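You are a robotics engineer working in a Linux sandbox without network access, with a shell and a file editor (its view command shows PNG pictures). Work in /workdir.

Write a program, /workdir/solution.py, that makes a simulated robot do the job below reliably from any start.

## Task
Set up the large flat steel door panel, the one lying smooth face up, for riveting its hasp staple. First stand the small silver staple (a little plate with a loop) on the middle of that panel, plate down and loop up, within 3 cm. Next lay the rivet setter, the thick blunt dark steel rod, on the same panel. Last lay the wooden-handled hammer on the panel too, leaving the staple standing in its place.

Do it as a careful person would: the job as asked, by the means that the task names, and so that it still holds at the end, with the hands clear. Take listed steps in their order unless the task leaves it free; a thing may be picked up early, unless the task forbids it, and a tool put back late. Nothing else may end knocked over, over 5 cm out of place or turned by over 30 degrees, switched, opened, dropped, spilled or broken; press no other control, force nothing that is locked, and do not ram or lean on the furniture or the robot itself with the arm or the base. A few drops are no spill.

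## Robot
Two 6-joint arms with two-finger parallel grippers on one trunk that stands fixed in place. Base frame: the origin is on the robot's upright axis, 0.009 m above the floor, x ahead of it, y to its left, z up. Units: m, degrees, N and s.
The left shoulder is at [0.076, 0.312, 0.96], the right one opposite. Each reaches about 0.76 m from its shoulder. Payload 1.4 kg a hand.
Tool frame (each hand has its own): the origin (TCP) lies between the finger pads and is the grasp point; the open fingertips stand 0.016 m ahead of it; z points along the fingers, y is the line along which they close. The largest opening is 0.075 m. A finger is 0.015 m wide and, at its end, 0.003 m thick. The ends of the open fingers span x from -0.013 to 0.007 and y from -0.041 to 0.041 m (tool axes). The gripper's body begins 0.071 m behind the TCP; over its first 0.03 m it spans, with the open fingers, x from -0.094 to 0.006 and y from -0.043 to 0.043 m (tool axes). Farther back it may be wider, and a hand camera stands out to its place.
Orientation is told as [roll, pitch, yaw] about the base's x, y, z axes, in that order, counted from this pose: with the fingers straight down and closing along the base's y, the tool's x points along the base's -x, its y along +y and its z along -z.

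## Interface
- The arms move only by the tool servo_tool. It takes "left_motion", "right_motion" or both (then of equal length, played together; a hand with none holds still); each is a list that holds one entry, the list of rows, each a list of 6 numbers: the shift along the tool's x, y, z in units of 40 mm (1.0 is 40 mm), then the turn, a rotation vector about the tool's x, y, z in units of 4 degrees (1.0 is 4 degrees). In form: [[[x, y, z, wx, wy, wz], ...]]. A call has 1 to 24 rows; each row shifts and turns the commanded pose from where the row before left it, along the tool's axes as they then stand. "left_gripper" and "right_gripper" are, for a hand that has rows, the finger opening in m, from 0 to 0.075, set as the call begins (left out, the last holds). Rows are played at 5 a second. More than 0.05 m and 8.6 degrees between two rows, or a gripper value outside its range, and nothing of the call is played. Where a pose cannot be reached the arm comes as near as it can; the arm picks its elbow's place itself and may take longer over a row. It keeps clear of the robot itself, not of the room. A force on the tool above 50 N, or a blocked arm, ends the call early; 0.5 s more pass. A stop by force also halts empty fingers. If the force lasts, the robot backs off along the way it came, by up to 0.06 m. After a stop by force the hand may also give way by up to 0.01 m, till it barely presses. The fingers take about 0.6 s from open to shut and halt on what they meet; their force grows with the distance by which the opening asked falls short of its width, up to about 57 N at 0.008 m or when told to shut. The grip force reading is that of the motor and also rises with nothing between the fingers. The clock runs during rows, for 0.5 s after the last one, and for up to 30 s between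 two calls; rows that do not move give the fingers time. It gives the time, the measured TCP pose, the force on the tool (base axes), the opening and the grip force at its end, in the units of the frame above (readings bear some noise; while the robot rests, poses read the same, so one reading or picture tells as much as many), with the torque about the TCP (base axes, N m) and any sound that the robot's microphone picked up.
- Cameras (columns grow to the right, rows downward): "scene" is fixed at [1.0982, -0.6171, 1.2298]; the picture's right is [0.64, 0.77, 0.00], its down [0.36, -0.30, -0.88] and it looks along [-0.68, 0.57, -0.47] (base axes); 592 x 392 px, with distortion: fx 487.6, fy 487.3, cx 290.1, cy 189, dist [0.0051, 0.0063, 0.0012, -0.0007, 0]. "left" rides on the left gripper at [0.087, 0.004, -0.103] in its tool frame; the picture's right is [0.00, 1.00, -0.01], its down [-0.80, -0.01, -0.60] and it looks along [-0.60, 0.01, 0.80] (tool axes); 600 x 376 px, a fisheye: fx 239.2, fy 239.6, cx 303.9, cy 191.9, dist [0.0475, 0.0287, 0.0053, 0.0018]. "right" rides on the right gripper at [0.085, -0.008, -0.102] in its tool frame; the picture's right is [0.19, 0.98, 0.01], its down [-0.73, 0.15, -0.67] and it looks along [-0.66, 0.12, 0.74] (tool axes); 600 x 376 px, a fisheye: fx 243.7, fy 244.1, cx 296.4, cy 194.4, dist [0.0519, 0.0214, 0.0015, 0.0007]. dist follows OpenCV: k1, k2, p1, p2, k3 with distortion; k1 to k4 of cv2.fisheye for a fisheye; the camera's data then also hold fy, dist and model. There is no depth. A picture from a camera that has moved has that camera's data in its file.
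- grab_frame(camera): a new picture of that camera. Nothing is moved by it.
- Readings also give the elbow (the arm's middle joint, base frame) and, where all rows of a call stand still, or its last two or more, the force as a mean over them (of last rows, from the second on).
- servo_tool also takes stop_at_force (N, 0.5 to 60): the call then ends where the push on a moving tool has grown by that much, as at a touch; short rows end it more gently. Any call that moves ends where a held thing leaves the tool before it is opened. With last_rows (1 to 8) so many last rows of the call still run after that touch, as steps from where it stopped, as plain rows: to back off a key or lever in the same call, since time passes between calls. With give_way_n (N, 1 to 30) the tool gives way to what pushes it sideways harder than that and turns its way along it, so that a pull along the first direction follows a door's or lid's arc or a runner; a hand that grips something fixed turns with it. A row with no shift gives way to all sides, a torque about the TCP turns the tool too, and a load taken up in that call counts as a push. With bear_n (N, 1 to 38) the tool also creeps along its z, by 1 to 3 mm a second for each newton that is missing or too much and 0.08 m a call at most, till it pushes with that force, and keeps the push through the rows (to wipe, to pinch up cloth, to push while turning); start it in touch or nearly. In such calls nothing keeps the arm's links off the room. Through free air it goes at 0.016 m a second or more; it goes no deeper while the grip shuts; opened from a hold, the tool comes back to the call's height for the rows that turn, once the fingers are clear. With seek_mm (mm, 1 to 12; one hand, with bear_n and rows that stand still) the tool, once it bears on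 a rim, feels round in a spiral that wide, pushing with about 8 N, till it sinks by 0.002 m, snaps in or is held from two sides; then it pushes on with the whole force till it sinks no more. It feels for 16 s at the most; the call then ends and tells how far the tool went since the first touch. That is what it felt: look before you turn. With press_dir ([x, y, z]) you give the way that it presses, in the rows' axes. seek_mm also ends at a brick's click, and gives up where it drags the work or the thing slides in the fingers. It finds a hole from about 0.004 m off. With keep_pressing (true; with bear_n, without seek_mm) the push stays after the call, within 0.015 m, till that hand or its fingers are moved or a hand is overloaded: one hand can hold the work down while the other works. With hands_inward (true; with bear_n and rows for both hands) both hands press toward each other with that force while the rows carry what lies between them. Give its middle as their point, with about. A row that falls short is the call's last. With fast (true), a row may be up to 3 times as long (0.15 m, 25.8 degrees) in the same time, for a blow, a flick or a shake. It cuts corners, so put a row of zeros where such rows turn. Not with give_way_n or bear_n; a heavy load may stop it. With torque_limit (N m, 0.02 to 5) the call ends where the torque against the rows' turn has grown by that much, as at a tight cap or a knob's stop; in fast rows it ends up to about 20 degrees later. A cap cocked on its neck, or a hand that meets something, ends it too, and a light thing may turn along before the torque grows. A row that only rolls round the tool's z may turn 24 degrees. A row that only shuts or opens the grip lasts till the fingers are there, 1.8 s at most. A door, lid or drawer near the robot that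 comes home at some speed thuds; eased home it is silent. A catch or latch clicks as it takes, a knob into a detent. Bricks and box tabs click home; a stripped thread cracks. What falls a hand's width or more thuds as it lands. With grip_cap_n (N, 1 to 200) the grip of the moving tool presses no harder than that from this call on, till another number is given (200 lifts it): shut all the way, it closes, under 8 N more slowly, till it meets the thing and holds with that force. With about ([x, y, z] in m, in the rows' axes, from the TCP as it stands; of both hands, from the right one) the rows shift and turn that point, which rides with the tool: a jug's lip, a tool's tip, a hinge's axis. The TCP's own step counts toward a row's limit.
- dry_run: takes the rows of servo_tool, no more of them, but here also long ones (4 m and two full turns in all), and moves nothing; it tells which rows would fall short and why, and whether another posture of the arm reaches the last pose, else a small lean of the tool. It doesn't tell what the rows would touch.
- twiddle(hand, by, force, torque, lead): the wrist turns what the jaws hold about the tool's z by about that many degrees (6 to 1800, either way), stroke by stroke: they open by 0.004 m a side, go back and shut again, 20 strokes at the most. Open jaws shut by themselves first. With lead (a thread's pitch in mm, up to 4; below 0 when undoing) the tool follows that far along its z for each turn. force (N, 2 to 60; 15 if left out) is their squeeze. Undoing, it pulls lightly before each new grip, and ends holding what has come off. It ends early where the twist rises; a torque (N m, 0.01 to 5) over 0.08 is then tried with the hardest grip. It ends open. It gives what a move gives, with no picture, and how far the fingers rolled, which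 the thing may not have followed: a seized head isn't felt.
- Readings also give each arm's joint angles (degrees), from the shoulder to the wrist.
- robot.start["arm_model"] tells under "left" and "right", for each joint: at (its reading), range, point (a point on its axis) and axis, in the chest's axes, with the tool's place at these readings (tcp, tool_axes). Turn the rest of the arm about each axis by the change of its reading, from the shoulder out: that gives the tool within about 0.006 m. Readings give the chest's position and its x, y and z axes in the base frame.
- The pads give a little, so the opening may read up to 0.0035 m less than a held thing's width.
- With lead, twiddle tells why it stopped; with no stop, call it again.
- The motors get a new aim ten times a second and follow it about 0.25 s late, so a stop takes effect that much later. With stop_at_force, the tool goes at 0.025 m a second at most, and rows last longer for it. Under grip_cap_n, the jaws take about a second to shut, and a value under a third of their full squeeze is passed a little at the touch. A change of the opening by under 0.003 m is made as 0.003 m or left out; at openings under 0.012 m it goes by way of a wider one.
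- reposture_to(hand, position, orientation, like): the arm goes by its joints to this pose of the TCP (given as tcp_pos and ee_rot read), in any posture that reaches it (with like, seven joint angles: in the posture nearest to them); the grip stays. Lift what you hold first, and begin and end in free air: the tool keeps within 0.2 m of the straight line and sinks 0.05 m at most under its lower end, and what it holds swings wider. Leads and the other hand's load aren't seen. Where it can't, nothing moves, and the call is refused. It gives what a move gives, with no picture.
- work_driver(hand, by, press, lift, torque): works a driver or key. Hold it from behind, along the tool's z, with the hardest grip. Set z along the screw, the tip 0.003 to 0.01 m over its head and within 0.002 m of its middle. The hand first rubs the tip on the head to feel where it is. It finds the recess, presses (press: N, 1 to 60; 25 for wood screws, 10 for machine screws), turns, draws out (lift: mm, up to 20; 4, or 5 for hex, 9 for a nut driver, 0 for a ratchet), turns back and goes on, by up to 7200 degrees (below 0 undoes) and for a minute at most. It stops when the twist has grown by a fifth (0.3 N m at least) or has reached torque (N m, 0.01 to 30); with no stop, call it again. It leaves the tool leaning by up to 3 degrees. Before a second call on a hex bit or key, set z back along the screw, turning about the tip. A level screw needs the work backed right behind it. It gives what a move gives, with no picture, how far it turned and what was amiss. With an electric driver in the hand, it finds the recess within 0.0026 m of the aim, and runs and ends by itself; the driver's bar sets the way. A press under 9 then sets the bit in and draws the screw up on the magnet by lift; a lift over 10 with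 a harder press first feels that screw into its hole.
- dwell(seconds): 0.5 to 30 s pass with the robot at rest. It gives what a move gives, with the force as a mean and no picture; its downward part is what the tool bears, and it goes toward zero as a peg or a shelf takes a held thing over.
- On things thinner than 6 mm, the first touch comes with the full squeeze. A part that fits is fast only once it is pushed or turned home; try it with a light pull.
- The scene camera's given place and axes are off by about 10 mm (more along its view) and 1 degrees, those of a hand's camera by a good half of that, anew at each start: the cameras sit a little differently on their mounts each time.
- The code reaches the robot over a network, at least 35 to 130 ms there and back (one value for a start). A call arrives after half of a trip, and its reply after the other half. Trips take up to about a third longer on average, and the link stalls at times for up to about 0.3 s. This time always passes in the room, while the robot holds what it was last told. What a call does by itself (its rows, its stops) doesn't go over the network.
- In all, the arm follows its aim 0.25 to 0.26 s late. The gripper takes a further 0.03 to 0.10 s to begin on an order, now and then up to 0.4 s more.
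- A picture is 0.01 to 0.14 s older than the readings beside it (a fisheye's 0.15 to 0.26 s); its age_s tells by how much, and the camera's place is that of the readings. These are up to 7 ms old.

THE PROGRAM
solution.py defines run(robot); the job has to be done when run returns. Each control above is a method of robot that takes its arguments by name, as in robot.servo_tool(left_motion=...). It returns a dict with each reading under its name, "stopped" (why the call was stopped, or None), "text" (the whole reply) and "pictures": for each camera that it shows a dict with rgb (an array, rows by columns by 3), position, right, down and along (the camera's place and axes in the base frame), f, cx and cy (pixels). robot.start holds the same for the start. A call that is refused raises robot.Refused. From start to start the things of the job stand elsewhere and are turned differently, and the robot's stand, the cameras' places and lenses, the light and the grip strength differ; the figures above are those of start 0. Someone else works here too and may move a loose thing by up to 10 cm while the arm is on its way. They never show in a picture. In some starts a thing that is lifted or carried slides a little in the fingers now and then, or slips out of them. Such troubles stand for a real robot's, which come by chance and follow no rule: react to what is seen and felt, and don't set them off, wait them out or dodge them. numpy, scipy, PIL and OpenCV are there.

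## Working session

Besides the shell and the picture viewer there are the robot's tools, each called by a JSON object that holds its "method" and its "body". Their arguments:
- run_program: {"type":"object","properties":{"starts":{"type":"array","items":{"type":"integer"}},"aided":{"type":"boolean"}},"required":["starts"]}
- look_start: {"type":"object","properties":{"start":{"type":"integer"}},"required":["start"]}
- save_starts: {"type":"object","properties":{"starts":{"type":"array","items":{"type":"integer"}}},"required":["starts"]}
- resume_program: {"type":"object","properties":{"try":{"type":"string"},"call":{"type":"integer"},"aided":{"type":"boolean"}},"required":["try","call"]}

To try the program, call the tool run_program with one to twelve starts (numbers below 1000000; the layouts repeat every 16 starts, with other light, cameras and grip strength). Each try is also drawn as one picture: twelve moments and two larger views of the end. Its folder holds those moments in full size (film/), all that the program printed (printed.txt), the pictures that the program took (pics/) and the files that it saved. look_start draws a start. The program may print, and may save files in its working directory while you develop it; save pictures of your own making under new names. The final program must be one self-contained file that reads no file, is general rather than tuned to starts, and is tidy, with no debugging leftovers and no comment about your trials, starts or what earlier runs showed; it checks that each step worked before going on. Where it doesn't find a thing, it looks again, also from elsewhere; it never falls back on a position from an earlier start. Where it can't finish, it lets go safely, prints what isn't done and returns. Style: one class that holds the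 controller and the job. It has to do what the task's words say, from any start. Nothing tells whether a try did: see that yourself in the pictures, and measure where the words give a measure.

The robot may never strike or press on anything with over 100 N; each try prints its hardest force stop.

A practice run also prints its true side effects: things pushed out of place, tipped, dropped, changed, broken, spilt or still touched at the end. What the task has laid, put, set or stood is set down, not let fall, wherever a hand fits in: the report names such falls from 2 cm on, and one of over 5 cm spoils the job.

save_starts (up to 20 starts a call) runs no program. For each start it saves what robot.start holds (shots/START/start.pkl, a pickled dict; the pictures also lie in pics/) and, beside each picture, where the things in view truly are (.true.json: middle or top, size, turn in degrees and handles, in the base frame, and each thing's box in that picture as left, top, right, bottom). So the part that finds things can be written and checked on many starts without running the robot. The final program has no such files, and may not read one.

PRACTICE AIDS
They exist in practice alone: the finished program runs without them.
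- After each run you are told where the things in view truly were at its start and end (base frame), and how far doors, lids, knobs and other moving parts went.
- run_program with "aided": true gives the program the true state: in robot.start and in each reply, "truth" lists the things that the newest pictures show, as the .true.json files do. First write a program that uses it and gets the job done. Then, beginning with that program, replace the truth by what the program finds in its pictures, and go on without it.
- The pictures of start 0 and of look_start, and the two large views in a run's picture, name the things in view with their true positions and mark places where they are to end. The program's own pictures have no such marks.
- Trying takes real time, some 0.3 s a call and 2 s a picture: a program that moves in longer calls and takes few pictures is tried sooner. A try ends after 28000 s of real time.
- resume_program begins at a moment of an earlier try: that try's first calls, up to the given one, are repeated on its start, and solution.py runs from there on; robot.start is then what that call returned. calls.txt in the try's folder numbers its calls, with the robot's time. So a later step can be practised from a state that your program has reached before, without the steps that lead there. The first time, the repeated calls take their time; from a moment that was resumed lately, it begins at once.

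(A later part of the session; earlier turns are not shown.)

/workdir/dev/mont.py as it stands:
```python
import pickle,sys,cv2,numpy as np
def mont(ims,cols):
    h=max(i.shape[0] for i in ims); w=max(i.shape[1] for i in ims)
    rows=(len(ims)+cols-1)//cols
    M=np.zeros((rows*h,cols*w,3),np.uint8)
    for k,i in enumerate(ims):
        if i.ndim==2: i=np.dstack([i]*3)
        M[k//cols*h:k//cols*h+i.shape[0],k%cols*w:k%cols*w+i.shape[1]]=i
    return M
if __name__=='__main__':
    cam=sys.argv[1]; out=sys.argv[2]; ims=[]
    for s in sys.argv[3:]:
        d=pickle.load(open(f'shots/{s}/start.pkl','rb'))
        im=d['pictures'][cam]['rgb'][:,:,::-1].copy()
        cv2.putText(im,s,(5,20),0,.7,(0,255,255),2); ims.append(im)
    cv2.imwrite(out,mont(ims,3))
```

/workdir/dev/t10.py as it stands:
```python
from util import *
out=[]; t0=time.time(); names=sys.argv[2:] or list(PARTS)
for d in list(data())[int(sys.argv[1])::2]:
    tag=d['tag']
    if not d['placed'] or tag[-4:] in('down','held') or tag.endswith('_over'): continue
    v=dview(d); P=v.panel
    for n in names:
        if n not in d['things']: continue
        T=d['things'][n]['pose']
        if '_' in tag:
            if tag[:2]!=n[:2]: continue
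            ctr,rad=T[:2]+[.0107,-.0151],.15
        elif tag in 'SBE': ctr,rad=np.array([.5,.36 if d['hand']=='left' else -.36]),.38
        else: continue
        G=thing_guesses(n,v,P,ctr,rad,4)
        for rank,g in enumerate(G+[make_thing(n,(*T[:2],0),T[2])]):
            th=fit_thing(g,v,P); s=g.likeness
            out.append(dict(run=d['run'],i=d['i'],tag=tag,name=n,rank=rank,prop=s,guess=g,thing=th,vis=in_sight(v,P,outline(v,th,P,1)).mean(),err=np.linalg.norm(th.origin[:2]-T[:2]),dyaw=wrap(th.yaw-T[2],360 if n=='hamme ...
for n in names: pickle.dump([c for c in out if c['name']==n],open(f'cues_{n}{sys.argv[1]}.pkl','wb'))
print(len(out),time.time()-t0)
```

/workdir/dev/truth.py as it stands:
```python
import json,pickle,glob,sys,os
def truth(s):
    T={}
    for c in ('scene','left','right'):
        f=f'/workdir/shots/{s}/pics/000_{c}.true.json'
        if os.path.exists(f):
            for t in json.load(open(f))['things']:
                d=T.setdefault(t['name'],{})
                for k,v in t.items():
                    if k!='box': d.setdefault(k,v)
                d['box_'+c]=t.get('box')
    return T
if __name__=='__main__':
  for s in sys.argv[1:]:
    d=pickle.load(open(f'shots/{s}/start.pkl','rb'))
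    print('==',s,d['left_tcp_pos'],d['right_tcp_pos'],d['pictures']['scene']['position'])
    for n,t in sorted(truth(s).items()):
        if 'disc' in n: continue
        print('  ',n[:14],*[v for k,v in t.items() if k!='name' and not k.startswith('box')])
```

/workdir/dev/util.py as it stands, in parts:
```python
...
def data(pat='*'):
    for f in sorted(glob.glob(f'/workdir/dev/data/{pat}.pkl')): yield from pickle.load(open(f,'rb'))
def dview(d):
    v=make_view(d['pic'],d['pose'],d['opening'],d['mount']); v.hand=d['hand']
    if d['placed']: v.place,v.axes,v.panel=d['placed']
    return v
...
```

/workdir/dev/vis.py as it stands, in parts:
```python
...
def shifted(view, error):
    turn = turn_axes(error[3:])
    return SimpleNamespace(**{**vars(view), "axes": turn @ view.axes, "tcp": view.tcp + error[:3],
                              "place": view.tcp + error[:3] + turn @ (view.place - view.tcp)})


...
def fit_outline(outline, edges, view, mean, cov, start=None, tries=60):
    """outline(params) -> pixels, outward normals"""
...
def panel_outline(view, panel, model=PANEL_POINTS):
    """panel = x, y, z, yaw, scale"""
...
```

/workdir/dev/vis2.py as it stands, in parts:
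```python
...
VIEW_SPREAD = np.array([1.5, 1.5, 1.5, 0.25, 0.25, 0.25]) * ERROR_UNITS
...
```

```bash
cd /workdir/dev; python - <<'E'
from truth import truth
import numpy as np, collections
R=collections.defaultdict(list)
for s in list(range(32))+list(range(100,120)):
    T=truth(s); P=T.get('steel cabinet door panel')
    if not P: continue
    for n,t in T.items():
        if 'centre' in t and 'foot_top_z' in t: R[n].append([t['centre'][0]-P['centre'][0],t['centre'][1]-P['centre'][1],t['foot_top_z'][1]-P['foot_top_z'][0],*t['size'][:2]])
for n,r in R.items(): print(n,len(r),np.round(np.median(r,0),3))
E
OMP_NUM_THREADS=1 python - <<'E'
from util import *
import collections
R=collections.defaultdict(list)
for d in data('00[67]*'):
    if d['tag']=='P': continue
    v=dview(d)
    if not d['placed']: continue
    f=fit_outline(lambda e: panel_outline(shifted(v,e),v.panel),panel_edges,v,np.zeros(6),np.diag(VIEW_SPREAD**2),tries=2)
    R[d['tag']].append((f.match,f.seen.sum()))
for t,r in R.items(): r=np.array(r); print(t,len(r),'few',(r[:,1]<45).sum(),'bad',[(round(a,2),int(b)) for a,b in r.tolist() if a<.72 and b>=45],'seen',np.percentile(r[:,1],[10,50]))
E
```

```text
hasp staple 48 [-0.111  0.39   0.021  0.029  0.021]
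steel cabinet door panel 48 [0.    0.    0.031 0.515 0.308]
rivet snap 48 [0.017 0.336 0.038 0.035 0.033]
ball-pein hammer 48 [-0.055 -0.382  0.03   0.28   0.097]
small tin 15 [-0.084  0.774  0.058  0.082  0.082]
punched disc 17 [0.061 0.365 0.001 0.009 0.009]
old punched disc 16 [0.058 0.356 0.001 0.009 0.009]
steel backing bar 12 [0.055 0.588 0.027 0.136 0.056]
tape measure 2 [-0.126  0.317 -0.156  0.076  0.033]
pliers 2 [-0.131  0.556 -0.203  0.181  0.042]
black hinge 6 [ 0.01  -0.647  0.012  0.03   0.019]
sheet offcut 1 [ 0.085 -0.622  0.007  0.044  0.061]
S 66 few 0 bad [] seen [110.5 126. ]
st_view 70 few 15 bad [(0.71, 45), (0.71, 66)] seen [38.9 66. ]
st_hover 34 few 9 bad [(0.68, 124), (0.62, 55), (0.48, 108), (0.47, 107), (0.67, 94)] seen [20.2 64. ]
se_view 68 few 20 bad [] seen [34.4 56.5]
se_hover 34 few 3 bad [(0.71, 52), (0.56, 45), (0.59, 89), (0.57, 68), (0.65, 97)] seen [45.9 56. ]
ha_view 70 few 10 bad [] seen [39.7 62. ]
ha_hover 33 few 6 bad [(0.68, 66), (0.69, 45)] seen [43.2 60. ]
```

```bash
cd /workdir && python dev/mont.py scene dev/a.png 102 108 113 && python -c "
import cv2; im=cv2.imread('dev/a.png'); print(im.shape)"
```

```text
(392, 1776, 3)
```

View /workdir/dev/a.png

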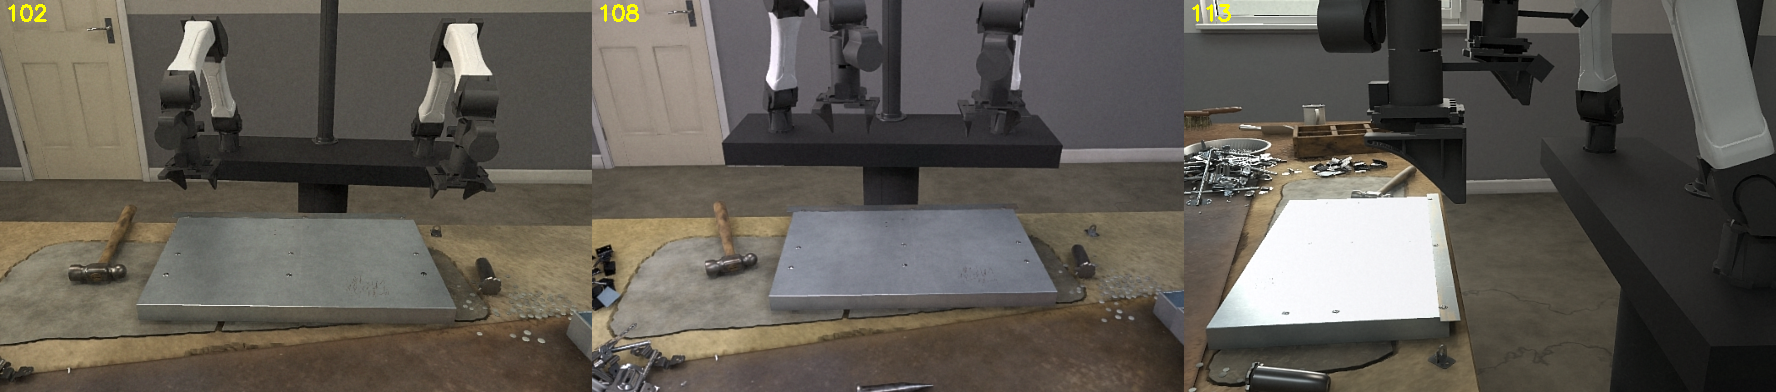

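```bash
cd /workdir && ls -la dev && wc -l dev/*.py && cat dev/build.sh
```

```text
total 6580
drwxr-xr-x 4 agent agent    4096 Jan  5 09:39 .
drwxr-xr-x 7 agent agent    4096 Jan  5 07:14 ..
-rw-r--r-- 1 agent agent 1008113 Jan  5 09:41 a.png
-rw-r--r-- 1 agent agent    7677 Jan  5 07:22 aided.py
-rw-r--r-- 1 agent agent    4670 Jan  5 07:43 arm.py
-rw-r--r-- 1 agent agent 1340032 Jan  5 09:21 b.png
-rw-r--r-- 1 agent agent    1878 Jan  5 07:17 base.py
-rwxr-xr-x 1 agent agent     155 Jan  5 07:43 build.sh
-rw-r--r-- 1 agent agent  714477 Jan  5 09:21 c.png
-rw-r--r-- 1 agent agent    1561 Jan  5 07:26 cam.py
-rw-r--r-- 1 agent agent  438966 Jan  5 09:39 cues_hammer0.pkl
-rw-r--r-- 1 agent agent  449040 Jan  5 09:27 cues_hammer1.pkl
-rw-r--r-- 1 agent agent  446262 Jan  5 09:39 cues_setter0.pkl
-rw-r--r-- 1 agent agent  432874 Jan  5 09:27 cues_setter1.pkl
-rw-r--r-- 1 agent agent  458958 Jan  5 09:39 cues_staple0.pkl
-rw-r--r-- 1 agent agent  443001 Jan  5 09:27 cues_staple1.pkl
drwxr-xr-x 2 agent agent    4096 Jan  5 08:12 data
-rw-r--r-- 1 agent agent  707510 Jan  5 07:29 fits.pkl
-rw-r--r-- 1 agent agent   17309 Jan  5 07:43 job.py
-rw-r--r-- 1 agent agent     750 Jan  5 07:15 kin.py
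-rw-r--r-- 1 agent agent    1308 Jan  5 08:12 mkdata.py
-rw-r--r-- 1 agent agent     664 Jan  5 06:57 mont.py
drwxr-xr-x 2 agent agent    4096 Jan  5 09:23 old
-rw-r--r-- 1 agent agent   70313 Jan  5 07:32 placed.pkl
-rw-r--r-- 1 agent agent      25 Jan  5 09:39 prog.txt
-rw-r--r-- 1 agent agent     404 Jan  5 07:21 showlog.py
-rw-r--r-- 1 agent agent    4111 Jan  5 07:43 shuffle.py
-rw-r--r-- 1 agent agent     675 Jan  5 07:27 t1.py
-rw-r--r-- 1 agent agent    1199 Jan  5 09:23 t10.py
-rw-r--r-- 1 agent agent    1280 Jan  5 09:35 t10b.py
-rw-r--r-- 1 agent agent    2506 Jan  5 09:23 t11.py
-rw-r--r-- 1 agent agent    1509 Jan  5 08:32 t12.py
-rw-r--r-- 1 agent agent    1129 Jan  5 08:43 t13.py
-rw-r--r-- 1 agent agent     761 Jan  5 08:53 t14.py
-rw-r--r-- 1 agent agent     687 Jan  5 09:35 t15.py
-rw-r--r-- 1 agent agent     999 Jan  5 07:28 t2.py
-rw-r--r-- 1 agent agent    1822 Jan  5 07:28 t3.py
-rw-r--r-- 1 agent agent    1942 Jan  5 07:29 t4.py
-rw-r--r-- 1 agent agent    1374 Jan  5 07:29 t5.py
-rw-r--r-- 1 agent agent    1231 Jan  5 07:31 t6.py
-rw-r--r-- 1 agent agent     570 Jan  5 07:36 t7.py
-rw-r--r-- 1 agent agent     836 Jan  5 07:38 t8.py
-rw-r--r-- 1 agent agent     769 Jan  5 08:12 t9.py
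-rw-r--r-- 1 agent agent     778 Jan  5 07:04 truth.py
-rw-r--r-- 1 agent agent    2630 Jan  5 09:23 util.py
-rw-r--r-- 1 agent agent    8836 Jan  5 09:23 vis.py
-rw-r--r-- 1 agent agent    4277 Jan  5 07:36 vis2.py
-rw-r--r-- 1 agent agent    8565 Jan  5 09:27 vis3.py
  130 dev/aided.py
  107 dev/arm.py
   44 dev/base.py
   26 dev/cam.py
  343 dev/job.py
   14 dev/kin.py
   22 dev/mkdata.py
   16 dev/mont.py
    9 dev/showlog.py
   59 dev/shuffle.py
   14 dev/t1.py
   20 dev/t10.py
   21 dev/t10b.py
   31 dev/t11.py
   23 dev/t12.py
   17 dev/t13.py
   14 dev/t14.py
   10 dev/t15.py
   16 dev/t2.py
   28 dev/t3.py
   33 dev/t4.py
   19 dev/t5.py
   20 dev/t6.py
   10 dev/t7.py
   12 dev/t8.py
   14 dev/t9.py
   19 dev/truth.py
   50 dev/util.py
  179 dev/vis.py
   82 dev/vis2.py
  162 dev/vis3.py
 1564 total
#!/bin/bash
cd /workdir/dev; cat base.py vis.py vis2.py vis3.py arm.py job.py "$@" | grep -vE "^from (base|vis|vis2|vis3|arm|job) import" > ../solution.py
```

```bash
cd /workdir/dev && cat base.py vis.py
```

```text
import numpy as np, cv2
from scipy.spatial.transform import Rotation

HANDS = ("left", "right")
FINGERS_DOWN = np.diag([-1.0, 1.0, -1.0])
TIP = 0.016


def tool_axes(pose):
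    return Rotation.from_euler("xyz", pose[3:], degrees=True).as_matrix() @ FINGERS_DOWN


def make_pose(position, lean=0.0, heading=0.0):
    return np.array([*position, 0.0, -lean, heading], float)


def wrap(angle, period=360.0):
    return (angle + period / 2) % period - period / 2


def joints(model, chest, pose):
    point, at = np.array(model["point"]) + chest, np.array(model["at"])
    axes0 = np.array(model["tool_axes"]).T
    roll_axis = np.array(model["axis"][6])
    wrist0 = point[6] + roll_axis * ((point[5] - point[6]) @ roll_axis)
    axes = tool_axes(pose)
    wrist = pose[:3] + axes @ axes0.T @ (wrist0 - model["tcp"] - chest)
    out = (wrist - point[0]) * [1, 1, 0]
    radius = np.linalg.norm(out)
    out /= radius
    side = np.cross([0, 0, 1], out)
    pitch = np.arctan2(axes[:, 2] @ out, axes[2, 2]) % (2 * np.pi)
    link = np.linalg.norm(wrist0 - point[4])
    upper, fore = np.linalg.norm(point[3] - point[1]), np.linalg.norm(point[4] - point[3])
    r = radius - np.linalg.norm((point[1] - point[0])[:2]) - link * np.sin(pitch)
    z = wrist[2] - point[1, 2] - link * np.cos(pitch)
    cosine = (r * r + z * z - upper ** 2 - fore ** 2) / (2 * upper * fore)
    bend = np.arccos(np.clip(cosine, -1, 1))
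    bend0 = np.arccos((point[3] - point[1]) @ (point[4] - point[3]) / (upper * fore))
    shoulder = np.degrees(np.arctan2(r, z) - np.arctan2(fore * np.sin(bend), upper + fore * np.cos(bend)))
    elbow = at[3] + np.degrees(bend - bend0)
    hinge = np.cross(axes[:, 2], side)
    roll = np.degrees(np.arctan2(hinge @ axes[:, 1], -hinge @ axes[:, 0]))
    return shoulder, elbow, np.degrees(pitch) - shoulder - elbow, roll, np.degrees(bend) - 200 * max(cosine - 1, 0)
from types import SimpleNamespace
from scipy import ndimage
from base import *


def unit(degrees):
    return np.array([np.cos(np.radians(degrees)), np.sin(np.radians(degrees)), 0.0])


def yaw_axes(degrees):
    return np.array([unit(degrees), unit(degrees + 90), [0.0, 0.0, 1.0]]).T


def turn_axes(vector):
    return cv2.Rodrigues(np.asarray(vector, float))[0]


def to_pixels(view, points):
    """Fisheye projection of points of the base frame."""
    q = (points - view.place) @ view.axes
    radius = np.hypot(q[..., 0], q[..., 1]) + 1e-9
    angle = np.arctan2(radius, q[..., 2])
    gain = angle * np.polyval([*view.dist[::-1], 1.0], angle ** 2) / radius
    return q[..., :2] * gain[..., None] * view.focal + view.centre


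def sample(image, pixels):
    flat = np.clip(pixels, -9, 9999).astype(np.float32).reshape(-1, pixels.shape[-2], 2)
    return cv2.remap(image, flat, None, cv2.INTER_LINEAR).reshape(pixels.shape[:-1] + image.shape[2:])


def make_view(picture, pose, opening, mount=np.zeros(3)):
    rgb = np.asarray(picture["rgb"], np.float32)
    axes = Rotation.from_matrix(np.array([picture[k] for k in ("right", "down", "along")]).T).as_matrix()
    view = SimpleNamespace(rgb=rgb, place=picture["position"] - tool_axes(pose) @ mount, axes=axes, pose=pose, tcp=pose[:3],
                           focal=np.array([picture["f"], picture["fy"]]), dist=np.array(picture["dist"]),
                           centre=np.array([picture["cx"], picture["cy"]]))
    red, green, blue = cv2.split(np.log(cv2.GaussianBlur(rgb, (0, 0), 0.8) + 12))
    view.tone = cv2.merge([(red + green + blue) / 3, blue - (red + green) / 2, red - green])
    lit = (cv2.GaussianBlur(rgb.max(axis=2), (0, 0), 2) > 12).astype(np.uint8)
    free = np.zeros(lit.shape, np.uint8)
    cv2.fillConvexPoly(free, cv2.convexHull(cv2.findNonZero(lit)), 1)
    hulls = [[(x, side * (opening / 2 + y), z) for z, back, thick in pair for x in (back, 0.007) for y in (0, thick)]
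             for side in (-1, 1) for pair in (((TIP, -0.003, 0.003), (-0.02, -0.031, 0.010)), ((-0.02, -0.031, 0.010), (-0.056, -0.094, 0.028)))]
    hulls.append([(x, y, z) for x in (-0.09, 0.007) for y in np.linspace(-1, 1, 5) * max(opening / 2 + 0.03, 0.05) for z in (-0.054, -0.12)])
    for hull in hulls:
        pixels = to_pixels(view, np.array(hull) @ tool_axes(pose).T + pose[:3])
        cv2.fillConvexPoly(free, cv2.convexHull(pixels.round().astype(np.int32)), 0)
    view.free = cv2.erode(free, np.ones((9, 9), np.uint8), borderValue=0).astype(np.float32)
    return view


def shifted(view, error):
    turn = turn_axes(error[3:])
    return SimpleNamespace(**{**vars(view), "axes": turn @ view.axes, "tcp": view.tcp + error[:3],
                              "place": view.tcp + error[:3] + turn @ (view.place - view.tcp)})


def best_step(response, slopes, mean, cov, rng, tries, weight=0.5):
    """Parameter step that lays the most outline points on strong edges."""
    reach = response.shape[1] // 2
    offsets = np.arange(-reach, reach + 1.0)
    rows = np.arange(len(response))
    info = np.linalg.inv(cov)
    steps = rng.multivariate_normal(mean, cov, tries)
    steps[0] = 0
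    outer = (slopes[:, :, None] * slopes[:, None, :]).reshape(len(slopes), -1)

    def lookup(table):
        at = np.clip(steps @ slopes.T + reach, 0, 2 * reach - 1e-6)
        low = at.astype(int)
        return table[rows, low] * (low + 1 - at) + table[rows, low + 1] * (at - low)

    response = response * (np.abs(offsets) < reach - 1)
    for blur in (5.0, 3.0, 1.8, 1.0) if tries > 1 else (1.5, 1.0):
        kernel = np.exp(-0.5 * ((offsets[:, None] - offsets) / blur) ** 2)
        mass = response @ kernel
        target = (response * offsets) @ kernel / (mass + 1e-9)
        for _ in range(4):
            pull = weight * lookup(mass / (mass + 0.3)) / blur ** 2
            normal = (pull @ outer).reshape(-1, *cov.shape) + info
            steps = np.linalg.solve(normal, ((pull * lookup(target)) @ slopes + info @ mean)[..., None])[..., 0]
    support = lookup(np.minimum(mass, 1))
    gain = weight * np.log1p(support / 0.3).sum(axis=1) - 0.5 * (((steps - mean) @ info) * (steps - mean)).sum(axis=1)
    best = np.argmax(gain)
    return steps[best], np.linalg.inv(normal[best]), support[best], gain[best]


def ridges(strength, scale):
    """Thin edge strengths along each profile to their peaks, placed to a fraction of a pixel."""
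    before, after = np.roll(strength, 1, axis=1), np.roll(strength, -1, axis=1)
    peak = (strength > before) & (strength >= after) & (strength > 0)
    height = peak * strength ** 2 / (strength ** 2 + scale ** 2)
    shift = np.clip(0.5 * (after - before) / np.maximum(2 * strength - before - after, 1e-6), -0.5, 0.5)
    return (height * (1 - np.abs(shift)) + np.roll(height * np.maximum(shift, 0), 1, axis=1)
            + np.roll(height * np.maximum(-shift, 0), -1, axis=1))


def fit_outline(outline, edges, view, mean, cov, start=None, tries=60):
    """outline(params) -> pixels, outward normals"""
    rng = np.random.default_rng(0)
    params = np.array(mean if start is None else start, float)
    nudges = np.diag(np.sqrt(np.diag(cov)) * 1e-3)
    for count in (tries, 1, 1):
        pixels, normals = outline(params)
        slopes = np.array([((outline(params + n)[0] - pixels) * normals).sum(axis=1) / n.sum() for n in nudges]).T
        reach = 45 if count > 1 else 8
        line = pixels[:, None] + np.arange(-reach - 1, reach + 2)[:, None] * normals[:, None]
        tone, free = sample(view.tone, line), sample(view.free, line) > 0.99
        response = edges(tone[:, :-2] - tone[:, 2:]) * (free[:, :-2] & free[:, 2:])
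        step, spread, support, gain = best_step(response, slopes, mean - params, cov, rng, count)
        params = params + step
    seen = free[:, reach + 1]
    return SimpleNamespace(params=params, cov=spread, gain=gain, support=support, seen=seen,
                           match=support[seen].sum() / max(seen.sum(), 1))


DIMS = np.array([-0.2336, 0.2306, -0.1223, 0.1476, -0.0012])
def panel_points(dims=DIMS):
    u0, u1, v0, v1, z = dims
    segs = [((u1, v1, z), (u0, v1, z), 36), ((u0, v1, z), (u0, v0, z), 28), ((u1, v0, z), (u1, v1, z), 28),
            ((-0.2455, -0.147, 0), (0.2455, -0.147, 0), 36),
            ((-0.2455, v0, 0), (-0.2455, -0.147, 0), 4), ((0.2455, -0.147, 0), (0.2455, v0, 0), 4),
            ((u0, v0, 0), (u1, v0, 0), 28)]
    pts, tan = [], []
    for a, b, n in segs:
        a, b = np.array(a), np.array(b)
        pts.append(a + (np.arange(n)[:, None] + 0.5) / n * (b - a))
        tan.append(np.tile((b - a) / np.linalg.norm(b - a), (n, 1)))
    return np.vstack(pts), np.vstack(tan)
PANEL_POINTS = panel_points()
SEAM = np.arange(len(PANEL_POINTS[0])) >= len(PANEL_POINTS[0]) - 28


def panel_outline(view, panel, model=PANEL_POINTS):
    """panel = x, y, z, yaw, scale"""
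    axes = yaw_axes(panel[3])
    points = panel[4] * model[0] @ axes.T + panel[:3]
    pixels = to_pixels(view, points)
    along = to_pixels(view, points + 1e-3 * model[1] @ axes.T) - pixels
    return pixels, along[:, ::-1] * [-1, 1] / np.linalg.norm(along, axis=1, keepdims=True)


def panel_edges(step):
    strength = step[..., 0] + 1.5 * step[..., 1]
    strength[SEAM] = np.abs(step[SEAM, :, 0])
    return ridges(strength, 0.06)


def locate_view(view, panel, mean, cov, tries=200):
    return fit_outline(lambda error: panel_outline(shifted(view, error), panel), panel_edges, view, mean, cov, tries=tries)


def finger_outline(view, opening, mount):
    back = np.linspace(0.003, 0.03, 14)
    points, tangents = [], []
    for side in (-1, 1):
        inner = np.c_[-0.0022 - 0.77 * back, 0 * back - 0.0006, TIP - back][::-1]
        tip = np.c_[np.full(6, 0.006), np.linspace(0.0004, 0.0014, 6), np.full(6, TIP)]
        outer = np.c_[0 * back + 0.007, 0.0017 + 0.14 * back + 1.45 * back ** 2, TIP - back]
        for edge in (inner, tip, outer):
            points.append((edge + [0, opening / 2, 0]) * [1, side, 1] + mount)
            tangents.append(-side * np.gradient(points[-1], axis=0))
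    axes = tool_axes(view.pose)
    return project_edges(view, np.vstack(points) @ axes.T + view.pose[:3], np.vstack(tangents) @ axes.T)


def project_edges(view, points, tangents):
    pixels = to_pixels(view, points)
    along = to_pixels(view, points + 1e-3 * tangents) - pixels
    return pixels, along[:, ::-1] * [-1, 1] / np.linalg.norm(along, axis=1, keepdims=True)


def find_mount(picture, pose, opening):
    view = make_view(picture, pose, opening)
    view.free[:] = 1
    along = tool_axes(pose).T @ view.axes[:, 2]
    return fit_outline(lambda mount: finger_outline(view, opening, mount), lambda step: ridges(-step[..., 0], 0.08), view,
                       np.zeros(3), 0.004 ** 2 * np.eye(3) + 0.007 ** 2 * np.outer(along, along), tries=300)
```

```bash
cd /workdir/dev && cat vis2.py vis3.py
```

```text
from vis import *
from scipy.linalg import block_diag
from scipy.optimize import linprog

PANEL_HALF = np.array([0.232, 0.147])
PANEL_THICK = 0.028
ERROR_UNITS = np.r_[[1e-3] * 3, [np.pi / 180] * 3]
ARM_SPREAD = np.r_[2, 2, 1.5, 0.5, 0.5, 3, 3, 2, 2.5, 2, 2.7, 1.3, [1.5, 1.5, 1.2, 0.3, 0.3, 0.3] * 2, [1.5, 5, 1.5, 0.4, 0.4, 0.4] * 2]
VIEW_SPREAD = np.array([1.5, 1.5, 1.5, 0.25, 0.25, 0.25]) * ERROR_UNITS
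SHOULDER = {"left": np.array([0.06, 0.3, 0.96]), "right": np.array([0.06, -0.3, 0.96])}


def error_basis(hand, pose):
    axes = tool_axes(pose)
    reach = pose[:3] - SHOULDER[hand]
    wrist = reach + axes @ [-0.044, 0, -0.166]
    plane = yaw_axes(np.degrees(np.arctan2(wrist[1], wrist[0])))
    fingers = plane.T @ axes[:, 2]
    posture = (1, (reach @ plane[:, 0] - 0.45) / 0.15, (reach[2] + 0.05) / 0.12, (fingers[0] - 0.3) / 0.25, fingers[1] / 0.25)
    own = np.hstack([block_diag(axes, axes) * ERROR_UNITS] + [block_diag(plane, plane) * ERROR_UNITS * p for p in posture])
    return np.hstack([np.zeros((6, 5)), own * (hand == "left"), own * (hand == "right")])


def new_belief(panel):
    cov = np.diag(np.r_[0.04, 0.04, 0.02, 5, 0.03, ARM_SPREAD, ARM_SPREAD] ** 2)
    together = np.zeros(len(cov))
    together[[2, 4]] = 0.03, 0.04
    return np.r_[panel, np.zeros(len(cov) - 5)], cov + np.outer(together, together)


def register(belief, view, tries=200):
    mean, cov = belief
    pick = np.vstack([np.eye(5, len(mean)), error_basis(view.hand, view.pose)])
    expected, doubt = pick @ mean, pick @ cov @ pick.T + np.diag(np.r_[np.zeros(5), VIEW_SPREAD] ** 2)
    fit = fit_outline(lambda p: panel_outline(shifted(view, p[5:]), p[:5]), panel_edges, view, expected, doubt, tries=tries)
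    if fit.match < 0.72 or fit.seen.sum() < 45 or view.place[2] - mean[2] < 0.06:
        return belief, shifted(view, expected[5:]), 0.0
    gain = cov @ pick.T @ np.linalg.inv(doubt)
    belief = mean + gain @ (fit.params - expected), cov - gain @ (doubt - fit.cov) @ gain.T
    return belief, shifted(view, fit.params[5:]), fit.gain


def panel_guesses(view, count=3):
    step, level = 0.006, 0.8
    grid = np.arange(-0.6, 0.6, step)
    found = []
    for yaw in np.arange(0, 180, 6.0):
        ground = [0.55, 0, level] + grid[None, :, None] * unit(yaw) + grid[:, None, None] * unit(yaw + 90)
        pixels = to_pixels(view, ground)
        steel = sample(view.tone, pixels) @ np.float32([1, 1.5, 0])
        free = cv2.erode(sample(view.free, pixels), np.ones((3, 3))) > 0.99
        dv, du = np.gradient(steel)
        size = np.hypot(du, dv) + 1e-6
        rises = [np.where(free, np.maximum(d / size, 0) ** 6 * size / (size + 0.05), 0.25).astype(np.float32) for d in (du, -du, dv, -dv)]
        rises = [cv2.dilate(r, np.ones((1, 5) if i < 2 else (5, 1))) for i, r in enumerate(rises)]
        for height in np.arange(0.68, 0.93, 0.015):
            scale, zoom = height / 0.753, (view.place[2] - level) / (view.place[2] - height)
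            a, b = np.round(np.array([0.232, 0.14]) * scale * zoom / step).astype(int)
            score = sum(np.sqrt(np.abs(ndimage.shift(cv2.blur(r, box), shift, order=0))) for r, box, shift in
                        zip(rises, [(1, 2 * b)] * 2 + [(2 * a, 1)] * 2, [(0, a), (0, -a), (b, 0), (-b, 0)]))
            spot = ground[np.unravel_index(np.argmax(score), score.shape)]
            found.append((score.max(), np.r_[view.place + (spot - view.place) / zoom, yaw, scale]))
    guesses = []
    for _, guess in sorted(found, key=lambda f: -f[0]):
        if len(guesses) < count and all(np.linalg.norm((guess - g)[:3]) > 0.05 or abs(wrap(guess[3] - g[3], 180)) > 13 for g in guesses):
            guesses.append(guess)
    return [guess + [0, 0, 0, flip, 0] for guess in guesses for flip in (0, -180)]


def register_all(panel, views):
    belief, placed, total = new_belief(panel), [], 0.0
    for view in views:
        belief, view, gain = register(belief, view)
        placed.append(view)
        total += gain
    return total, belief, placed


def find_panel(views):
    trials = [register_all(guess, pair) for pair in (views[:2], views[1::-1]) for guess in panel_guesses(pair[0])]
    find_panel.totals = [round(t[0]) for t in trials]
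    return register_all(max(trials, key=lambda t: t[0])[1][0][:5], views)
from functools import lru_cache
from vis2 import *

UP = np.array([0.0, 0.0, 1.0])
KAPPA, FLOOR, POWER, BLUR, UNSEEN, STEEP = 0.3, 15, 12, 0.7, 0.2, 0.4


def line(start, end, count, rounding=0.0, flat=0.0):
    """An edge of a thing, in mm: its points, the radius of its rounding and half the height of its upright face."""
    return np.c_[np.linspace(start, end, count), np.broadcast_to(rounding, count), np.full(count, flat)] / 1000


def arc(centre, first, second, degrees, rounding=0.0):
    points = [centre + unit(angle)[:2] @ [first, second] for angle in np.linspace(*degrees, 8)]
    return np.c_[points, np.full(8, rounding), np.zeros(8)] / 1000


def both_sides(*curves):
    return [side for curve in curves for side in (curve, curve[::-1])]


def both_ends(*curves):
    return [end for curve in curves for end in (curve, curve * [-1, -1, 1, 1, 1])]


# A part is a set of edges, counter-clockwise from above, and the ways in which its tone may differ from what
# lies round it, as weights of light, blue, red and light without glints.
MIRROR = (-7, 7, -7, 0), (7, 7, -7, 0), (0, 12, -12, 0)
GLINT = ((5, 0, 0, -5),)
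PLATE = both_ends(line((10.5, 9.9, 1), (-10.5, 9.9, 1), 8), line((13.6, -7, 1), (13.6, 7, 1), 6)), MIRROR
HOLES = both_ends(arc((8.3, 0, 1), (1.8, 0, 0), (0, -1.8, 0), (0, 315))), MIRROR
LOOP = [line((0, 6.8, 4), (0, 6.8, 13), 5, 0.7), arc((0, 0, 12.3), (0, 6.8, 0), (0, 0, 6.8), (20, 160), 0.7),
        line((0, -6.8, 13), (0, -6.8, 4), 5, 0.7), arc((0, 0, 12.3), (0, 4.4, 0), (0, 0, -4.4), (20, 335), 0.7)], ((-6, 0, 0, 0),)
SHANK = (both_ends(line((29, 0, 13.5), (-29, 0, 13.5), 14, 11.6), line((38, -6, 13.5), (38, 6, 13.5), 5, 5, 7)),
         ((0, 6, -6, -2), (0, 2, -2, -7)))
STREAKS = both_sides(line((27, 0, 13.5), (-27, 0, 13.5), 12, 8)), GLINT
HEAD = both_ends(line((4, -40, 14), (4, 40, 14), 16, 9, 5), line((6, 37, 14), (-6, 37, 14), 5, 9, 3)), ((0, 3, -3, -9),)
CHEEK = both_ends(line((9.5, -13, 26), (9.5, 13, 26), 8), line((7, 16.5, 26), (-7, 16.5, 26), 5)), GLINT
HANDLE = (both_sides(line((-70, 0, 13), (-20, 0, 14), 10, 9), line((-150, 0, 11), (-80, 0, 12), 8, np.linspace(11.5, 9.8, 8)))
          + [line((-13.5, -6, 22), (-13.5, 6, 22), 5)], ((0, -8, 8, 0), (0, -5, 5, -3), (5, -5, 5, 0)))
PARTS = {"staple": (PLATE, LOOP, HOLES), "setter": (SHANK, STREAKS), "hammer": (HEAD, HANDLE, CHEEK)}
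YAWS = {"staple": np.arange(0, 180, 10), "setter": np.arange(0, 180, 7.5), "hammer": np.arange(0, 360, 4)}


def make_thing(name, origin, yaw, likeness=0.0):
    return SimpleNamespace(name=name, origin=np.asarray(origin, float), yaw=yaw, axes=yaw_axes(yaw), likeness=likeness)


def on_panel_axes(panel, points):
    return ((points - panel[:3]) @ yaw_axes(panel[3]))[..., :2]


def panel_margin(panel, points):
    """How far points lie inside the panel's edge, seen from above."""
    return (PANEL_HALF * panel[4] - np.abs(on_panel_axes(panel, points))).min(axis=-1)


def surface_height(panel, points):
    return panel[2] - PANEL_THICK * panel[4] * (panel_margin(panel, points) < 0)


def in_sight(view, panel, points):
    """Whether points are in the picture and hidden neither by the hand nor by the panel."""
    rays = points - view.place
    crossing = view.place + rays * (panel[2] - view.place[2]) / np.minimum(rays[..., 2:], -1e-3)
    hidden = (points[..., 2] < panel[2] - 0.006) & (panel_margin(panel, crossing) > 0)
    return (sample(view.free, to_pixels(view, points)) > 0.99) & ~hidden


def silhouette(curve, axes, eye):
    """Points and outward normals of an edge as they are seen from the eye, all told from the thing's origin."""
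    points = curve[:, :3] @ axes.T
    normals = np.cross(points - eye, np.gradient(points, axis=0))
    normals /= np.linalg.norm(normals, axis=1, keepdims=True)
    return points + curve[:, 3:4] * normals + curve[:, 4:] * np.tanh(5 * normals[:, 2:]) * UP, normals


def edge_probes(curve, yaw, eye, cell):
    """Where an edge shows in maps seen from above: columns of the cell's x and y, the map's level and the edge's facing."""
    points, normals = silhouette(curve, yaw_axes(yaw), eye)
    levels = np.round(points[:, 2:] / LEVEL)
    points = points + (eye - points) * (levels * LEVEL - points[:, 2:]) / np.maximum(eye[2] - points[:, 2:], 0.02)
    facings = 10 * np.round(np.degrees(np.arctan2(normals[:, 1], normals[:, 0])) / 10)
    return np.c_[np.round(points[:, :2] / cell), levels, facings].astype(int)


LEVEL = 0.015


def match_parts(parts, view, panel, centre, radius, yaws, cell, slack, stride=1):
    """How well the picture's edges bear out each part, for each yaw and each spot of a grid round the centre."""
    origin = np.r_[centre[:2], 0]
    eye = view.place - origin - surface_height(panel, origin) * UP
    probes = [[[edge_probes(curve * panel[4], yaw + 180 * (part is LOOP and unit(yaw) @ eye < 0), eye, cell)
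                for curve in part[0]] for yaw in yaws] for part in parts]
    cells = np.vstack([curve[:, :2] for part in probes for turn in part for curve in turn] + [[0, 0]])
    (left, low), (right, high), half = cells.min(axis=0), cells.max(axis=0), int(radius / cell)
    y, x = np.mgrid[low - half:high + half + 1, left - half:right + half + 1] * cell
    ground = origin + np.dstack([x, y, 0 * x])
    ground[..., 2] = surface_height(panel, ground)

    def window(image, i, j):
        return image[j - low:j - low + 2 * half + 1:stride, i - left:i - left + 2 * half + 1:stride]

    @lru_cache(None)
    def layer(level):
        points = ground + level * LEVEL * UP
        tone = cv2.GaussianBlur(sample(view.tone, to_pixels(view, points)), (0, 0), BLUR)
        disc = cv2.getStructuringElement(cv2.MORPH_ELLIPSE, (int(0.01 / cell) * 2 + 1,) * 2)
        return np.dstack([tone, cv2.morphologyEx(tone[..., 0], cv2.MORPH_OPEN, disc)]), in_sight(view, panel, points)

    @lru_cache(None)
    def slopes(level, look):
        dy, dx = np.gradient(layer(level)[0] @ np.float32(look))
        slope = np.hypot(dx, dy) + np.float32(1e-6)
        return dx / slope, dy / slope, slope ** 2 / (slope ** 2 + FLOOR * cell + KAPPA * cv2.blur(slope, (7, 7)) ** 2)

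    @lru_cache(200)
    def edges(level, look, facing):
        dx, dy, strength = slopes(level, look)
        agree = np.maximum(cv2.addWeighted(dx, -unit(facing)[0], dy, -unit(facing)[1], 0), 0.1)
        response = cv2.dilate(cv2.pow(agree, POWER) * strength, np.ones((2 * slack + 1,) * 2))
        return np.where(layer(level)[1], response, np.float32(UNSEEN))

    def support(curves, look):
        shares = [sum(window(edges(level, look, facing), i, j) for i, j, level, facing in curve.tolist()) / len(curve) for curve in curves]
        return np.prod(np.add(shares, 0.1), axis=0) ** (1 / len(curves)) - 0.1

    scores = [[np.max([support(curves, look) for look in part[1]], axis=0) for curves in turns] for part, turns in zip(parts, probes)]
    return np.maximum(scores, 0), window(ground, 0, 0)


def likeness(name, scores):
    if name == "staple":
        return 0.8 * np.maximum(scores[0], 0.4 * scores[0] + 0.7 * scores[1]) + 0.3 * scores[2:].sum(axis=0)
    return scores[0] ** 0.7 * scores[1] ** 0.3 if name == "setter" else (scores[0] * scores[1]) ** 0.4 * scores[2] ** 0.2


def thing_guesses(name, view, panel, centre, radius, count):
    large = name != "staple"
    scores, spots = match_parts(PARTS[name][:2 + large], view, panel, centre, radius, YAWS[name], 0.002, large, 1 + large)
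    scores, rays = likeness(name, scores), view.place - spots
    best = scores.max(axis=0) * (rays[..., 2] > STEEP * np.linalg.norm(rays, axis=2)) * in_sight(view, panel, spots + 0.01 * UP)
    guesses = []
    while len(guesses) < count and best.max() > 0:
        row, column = np.unravel_index(np.argmax(best), best.shape)
        guesses.append(make_thing(name, spots[row, column], YAWS[name][np.argmax(scores[:, row, column])], best[row, column]))
        best[np.linalg.norm(spots - spots[row, column], axis=2) < 0.02] = 0
    return guesses


def fit_thing(guess, view, panel, radius=0.009):
    if guess.name == "staple":
        yaws, cell, slack = np.arange(0, 180, 7.5), 0.0007, 1
    else:
        yaws, cell, slack = guess.yaw + YAWS[guess.name][1] * np.linspace(-1.5, 1.5, 9), 0.0012, 1
    scores, spots = match_parts(PARTS[guess.name], view, panel, guess.origin, radius, yaws, cell, slack)
    total = likeness(guess.name, scores)
    at = np.unravel_index(np.argmax(total), total.shape)
    thing = make_thing(guess.name, spots[at[1:]], yaws[at[0]], total[at])
    thing.parts = scores[(slice(None), *at)]  # DEV
    return thing
```

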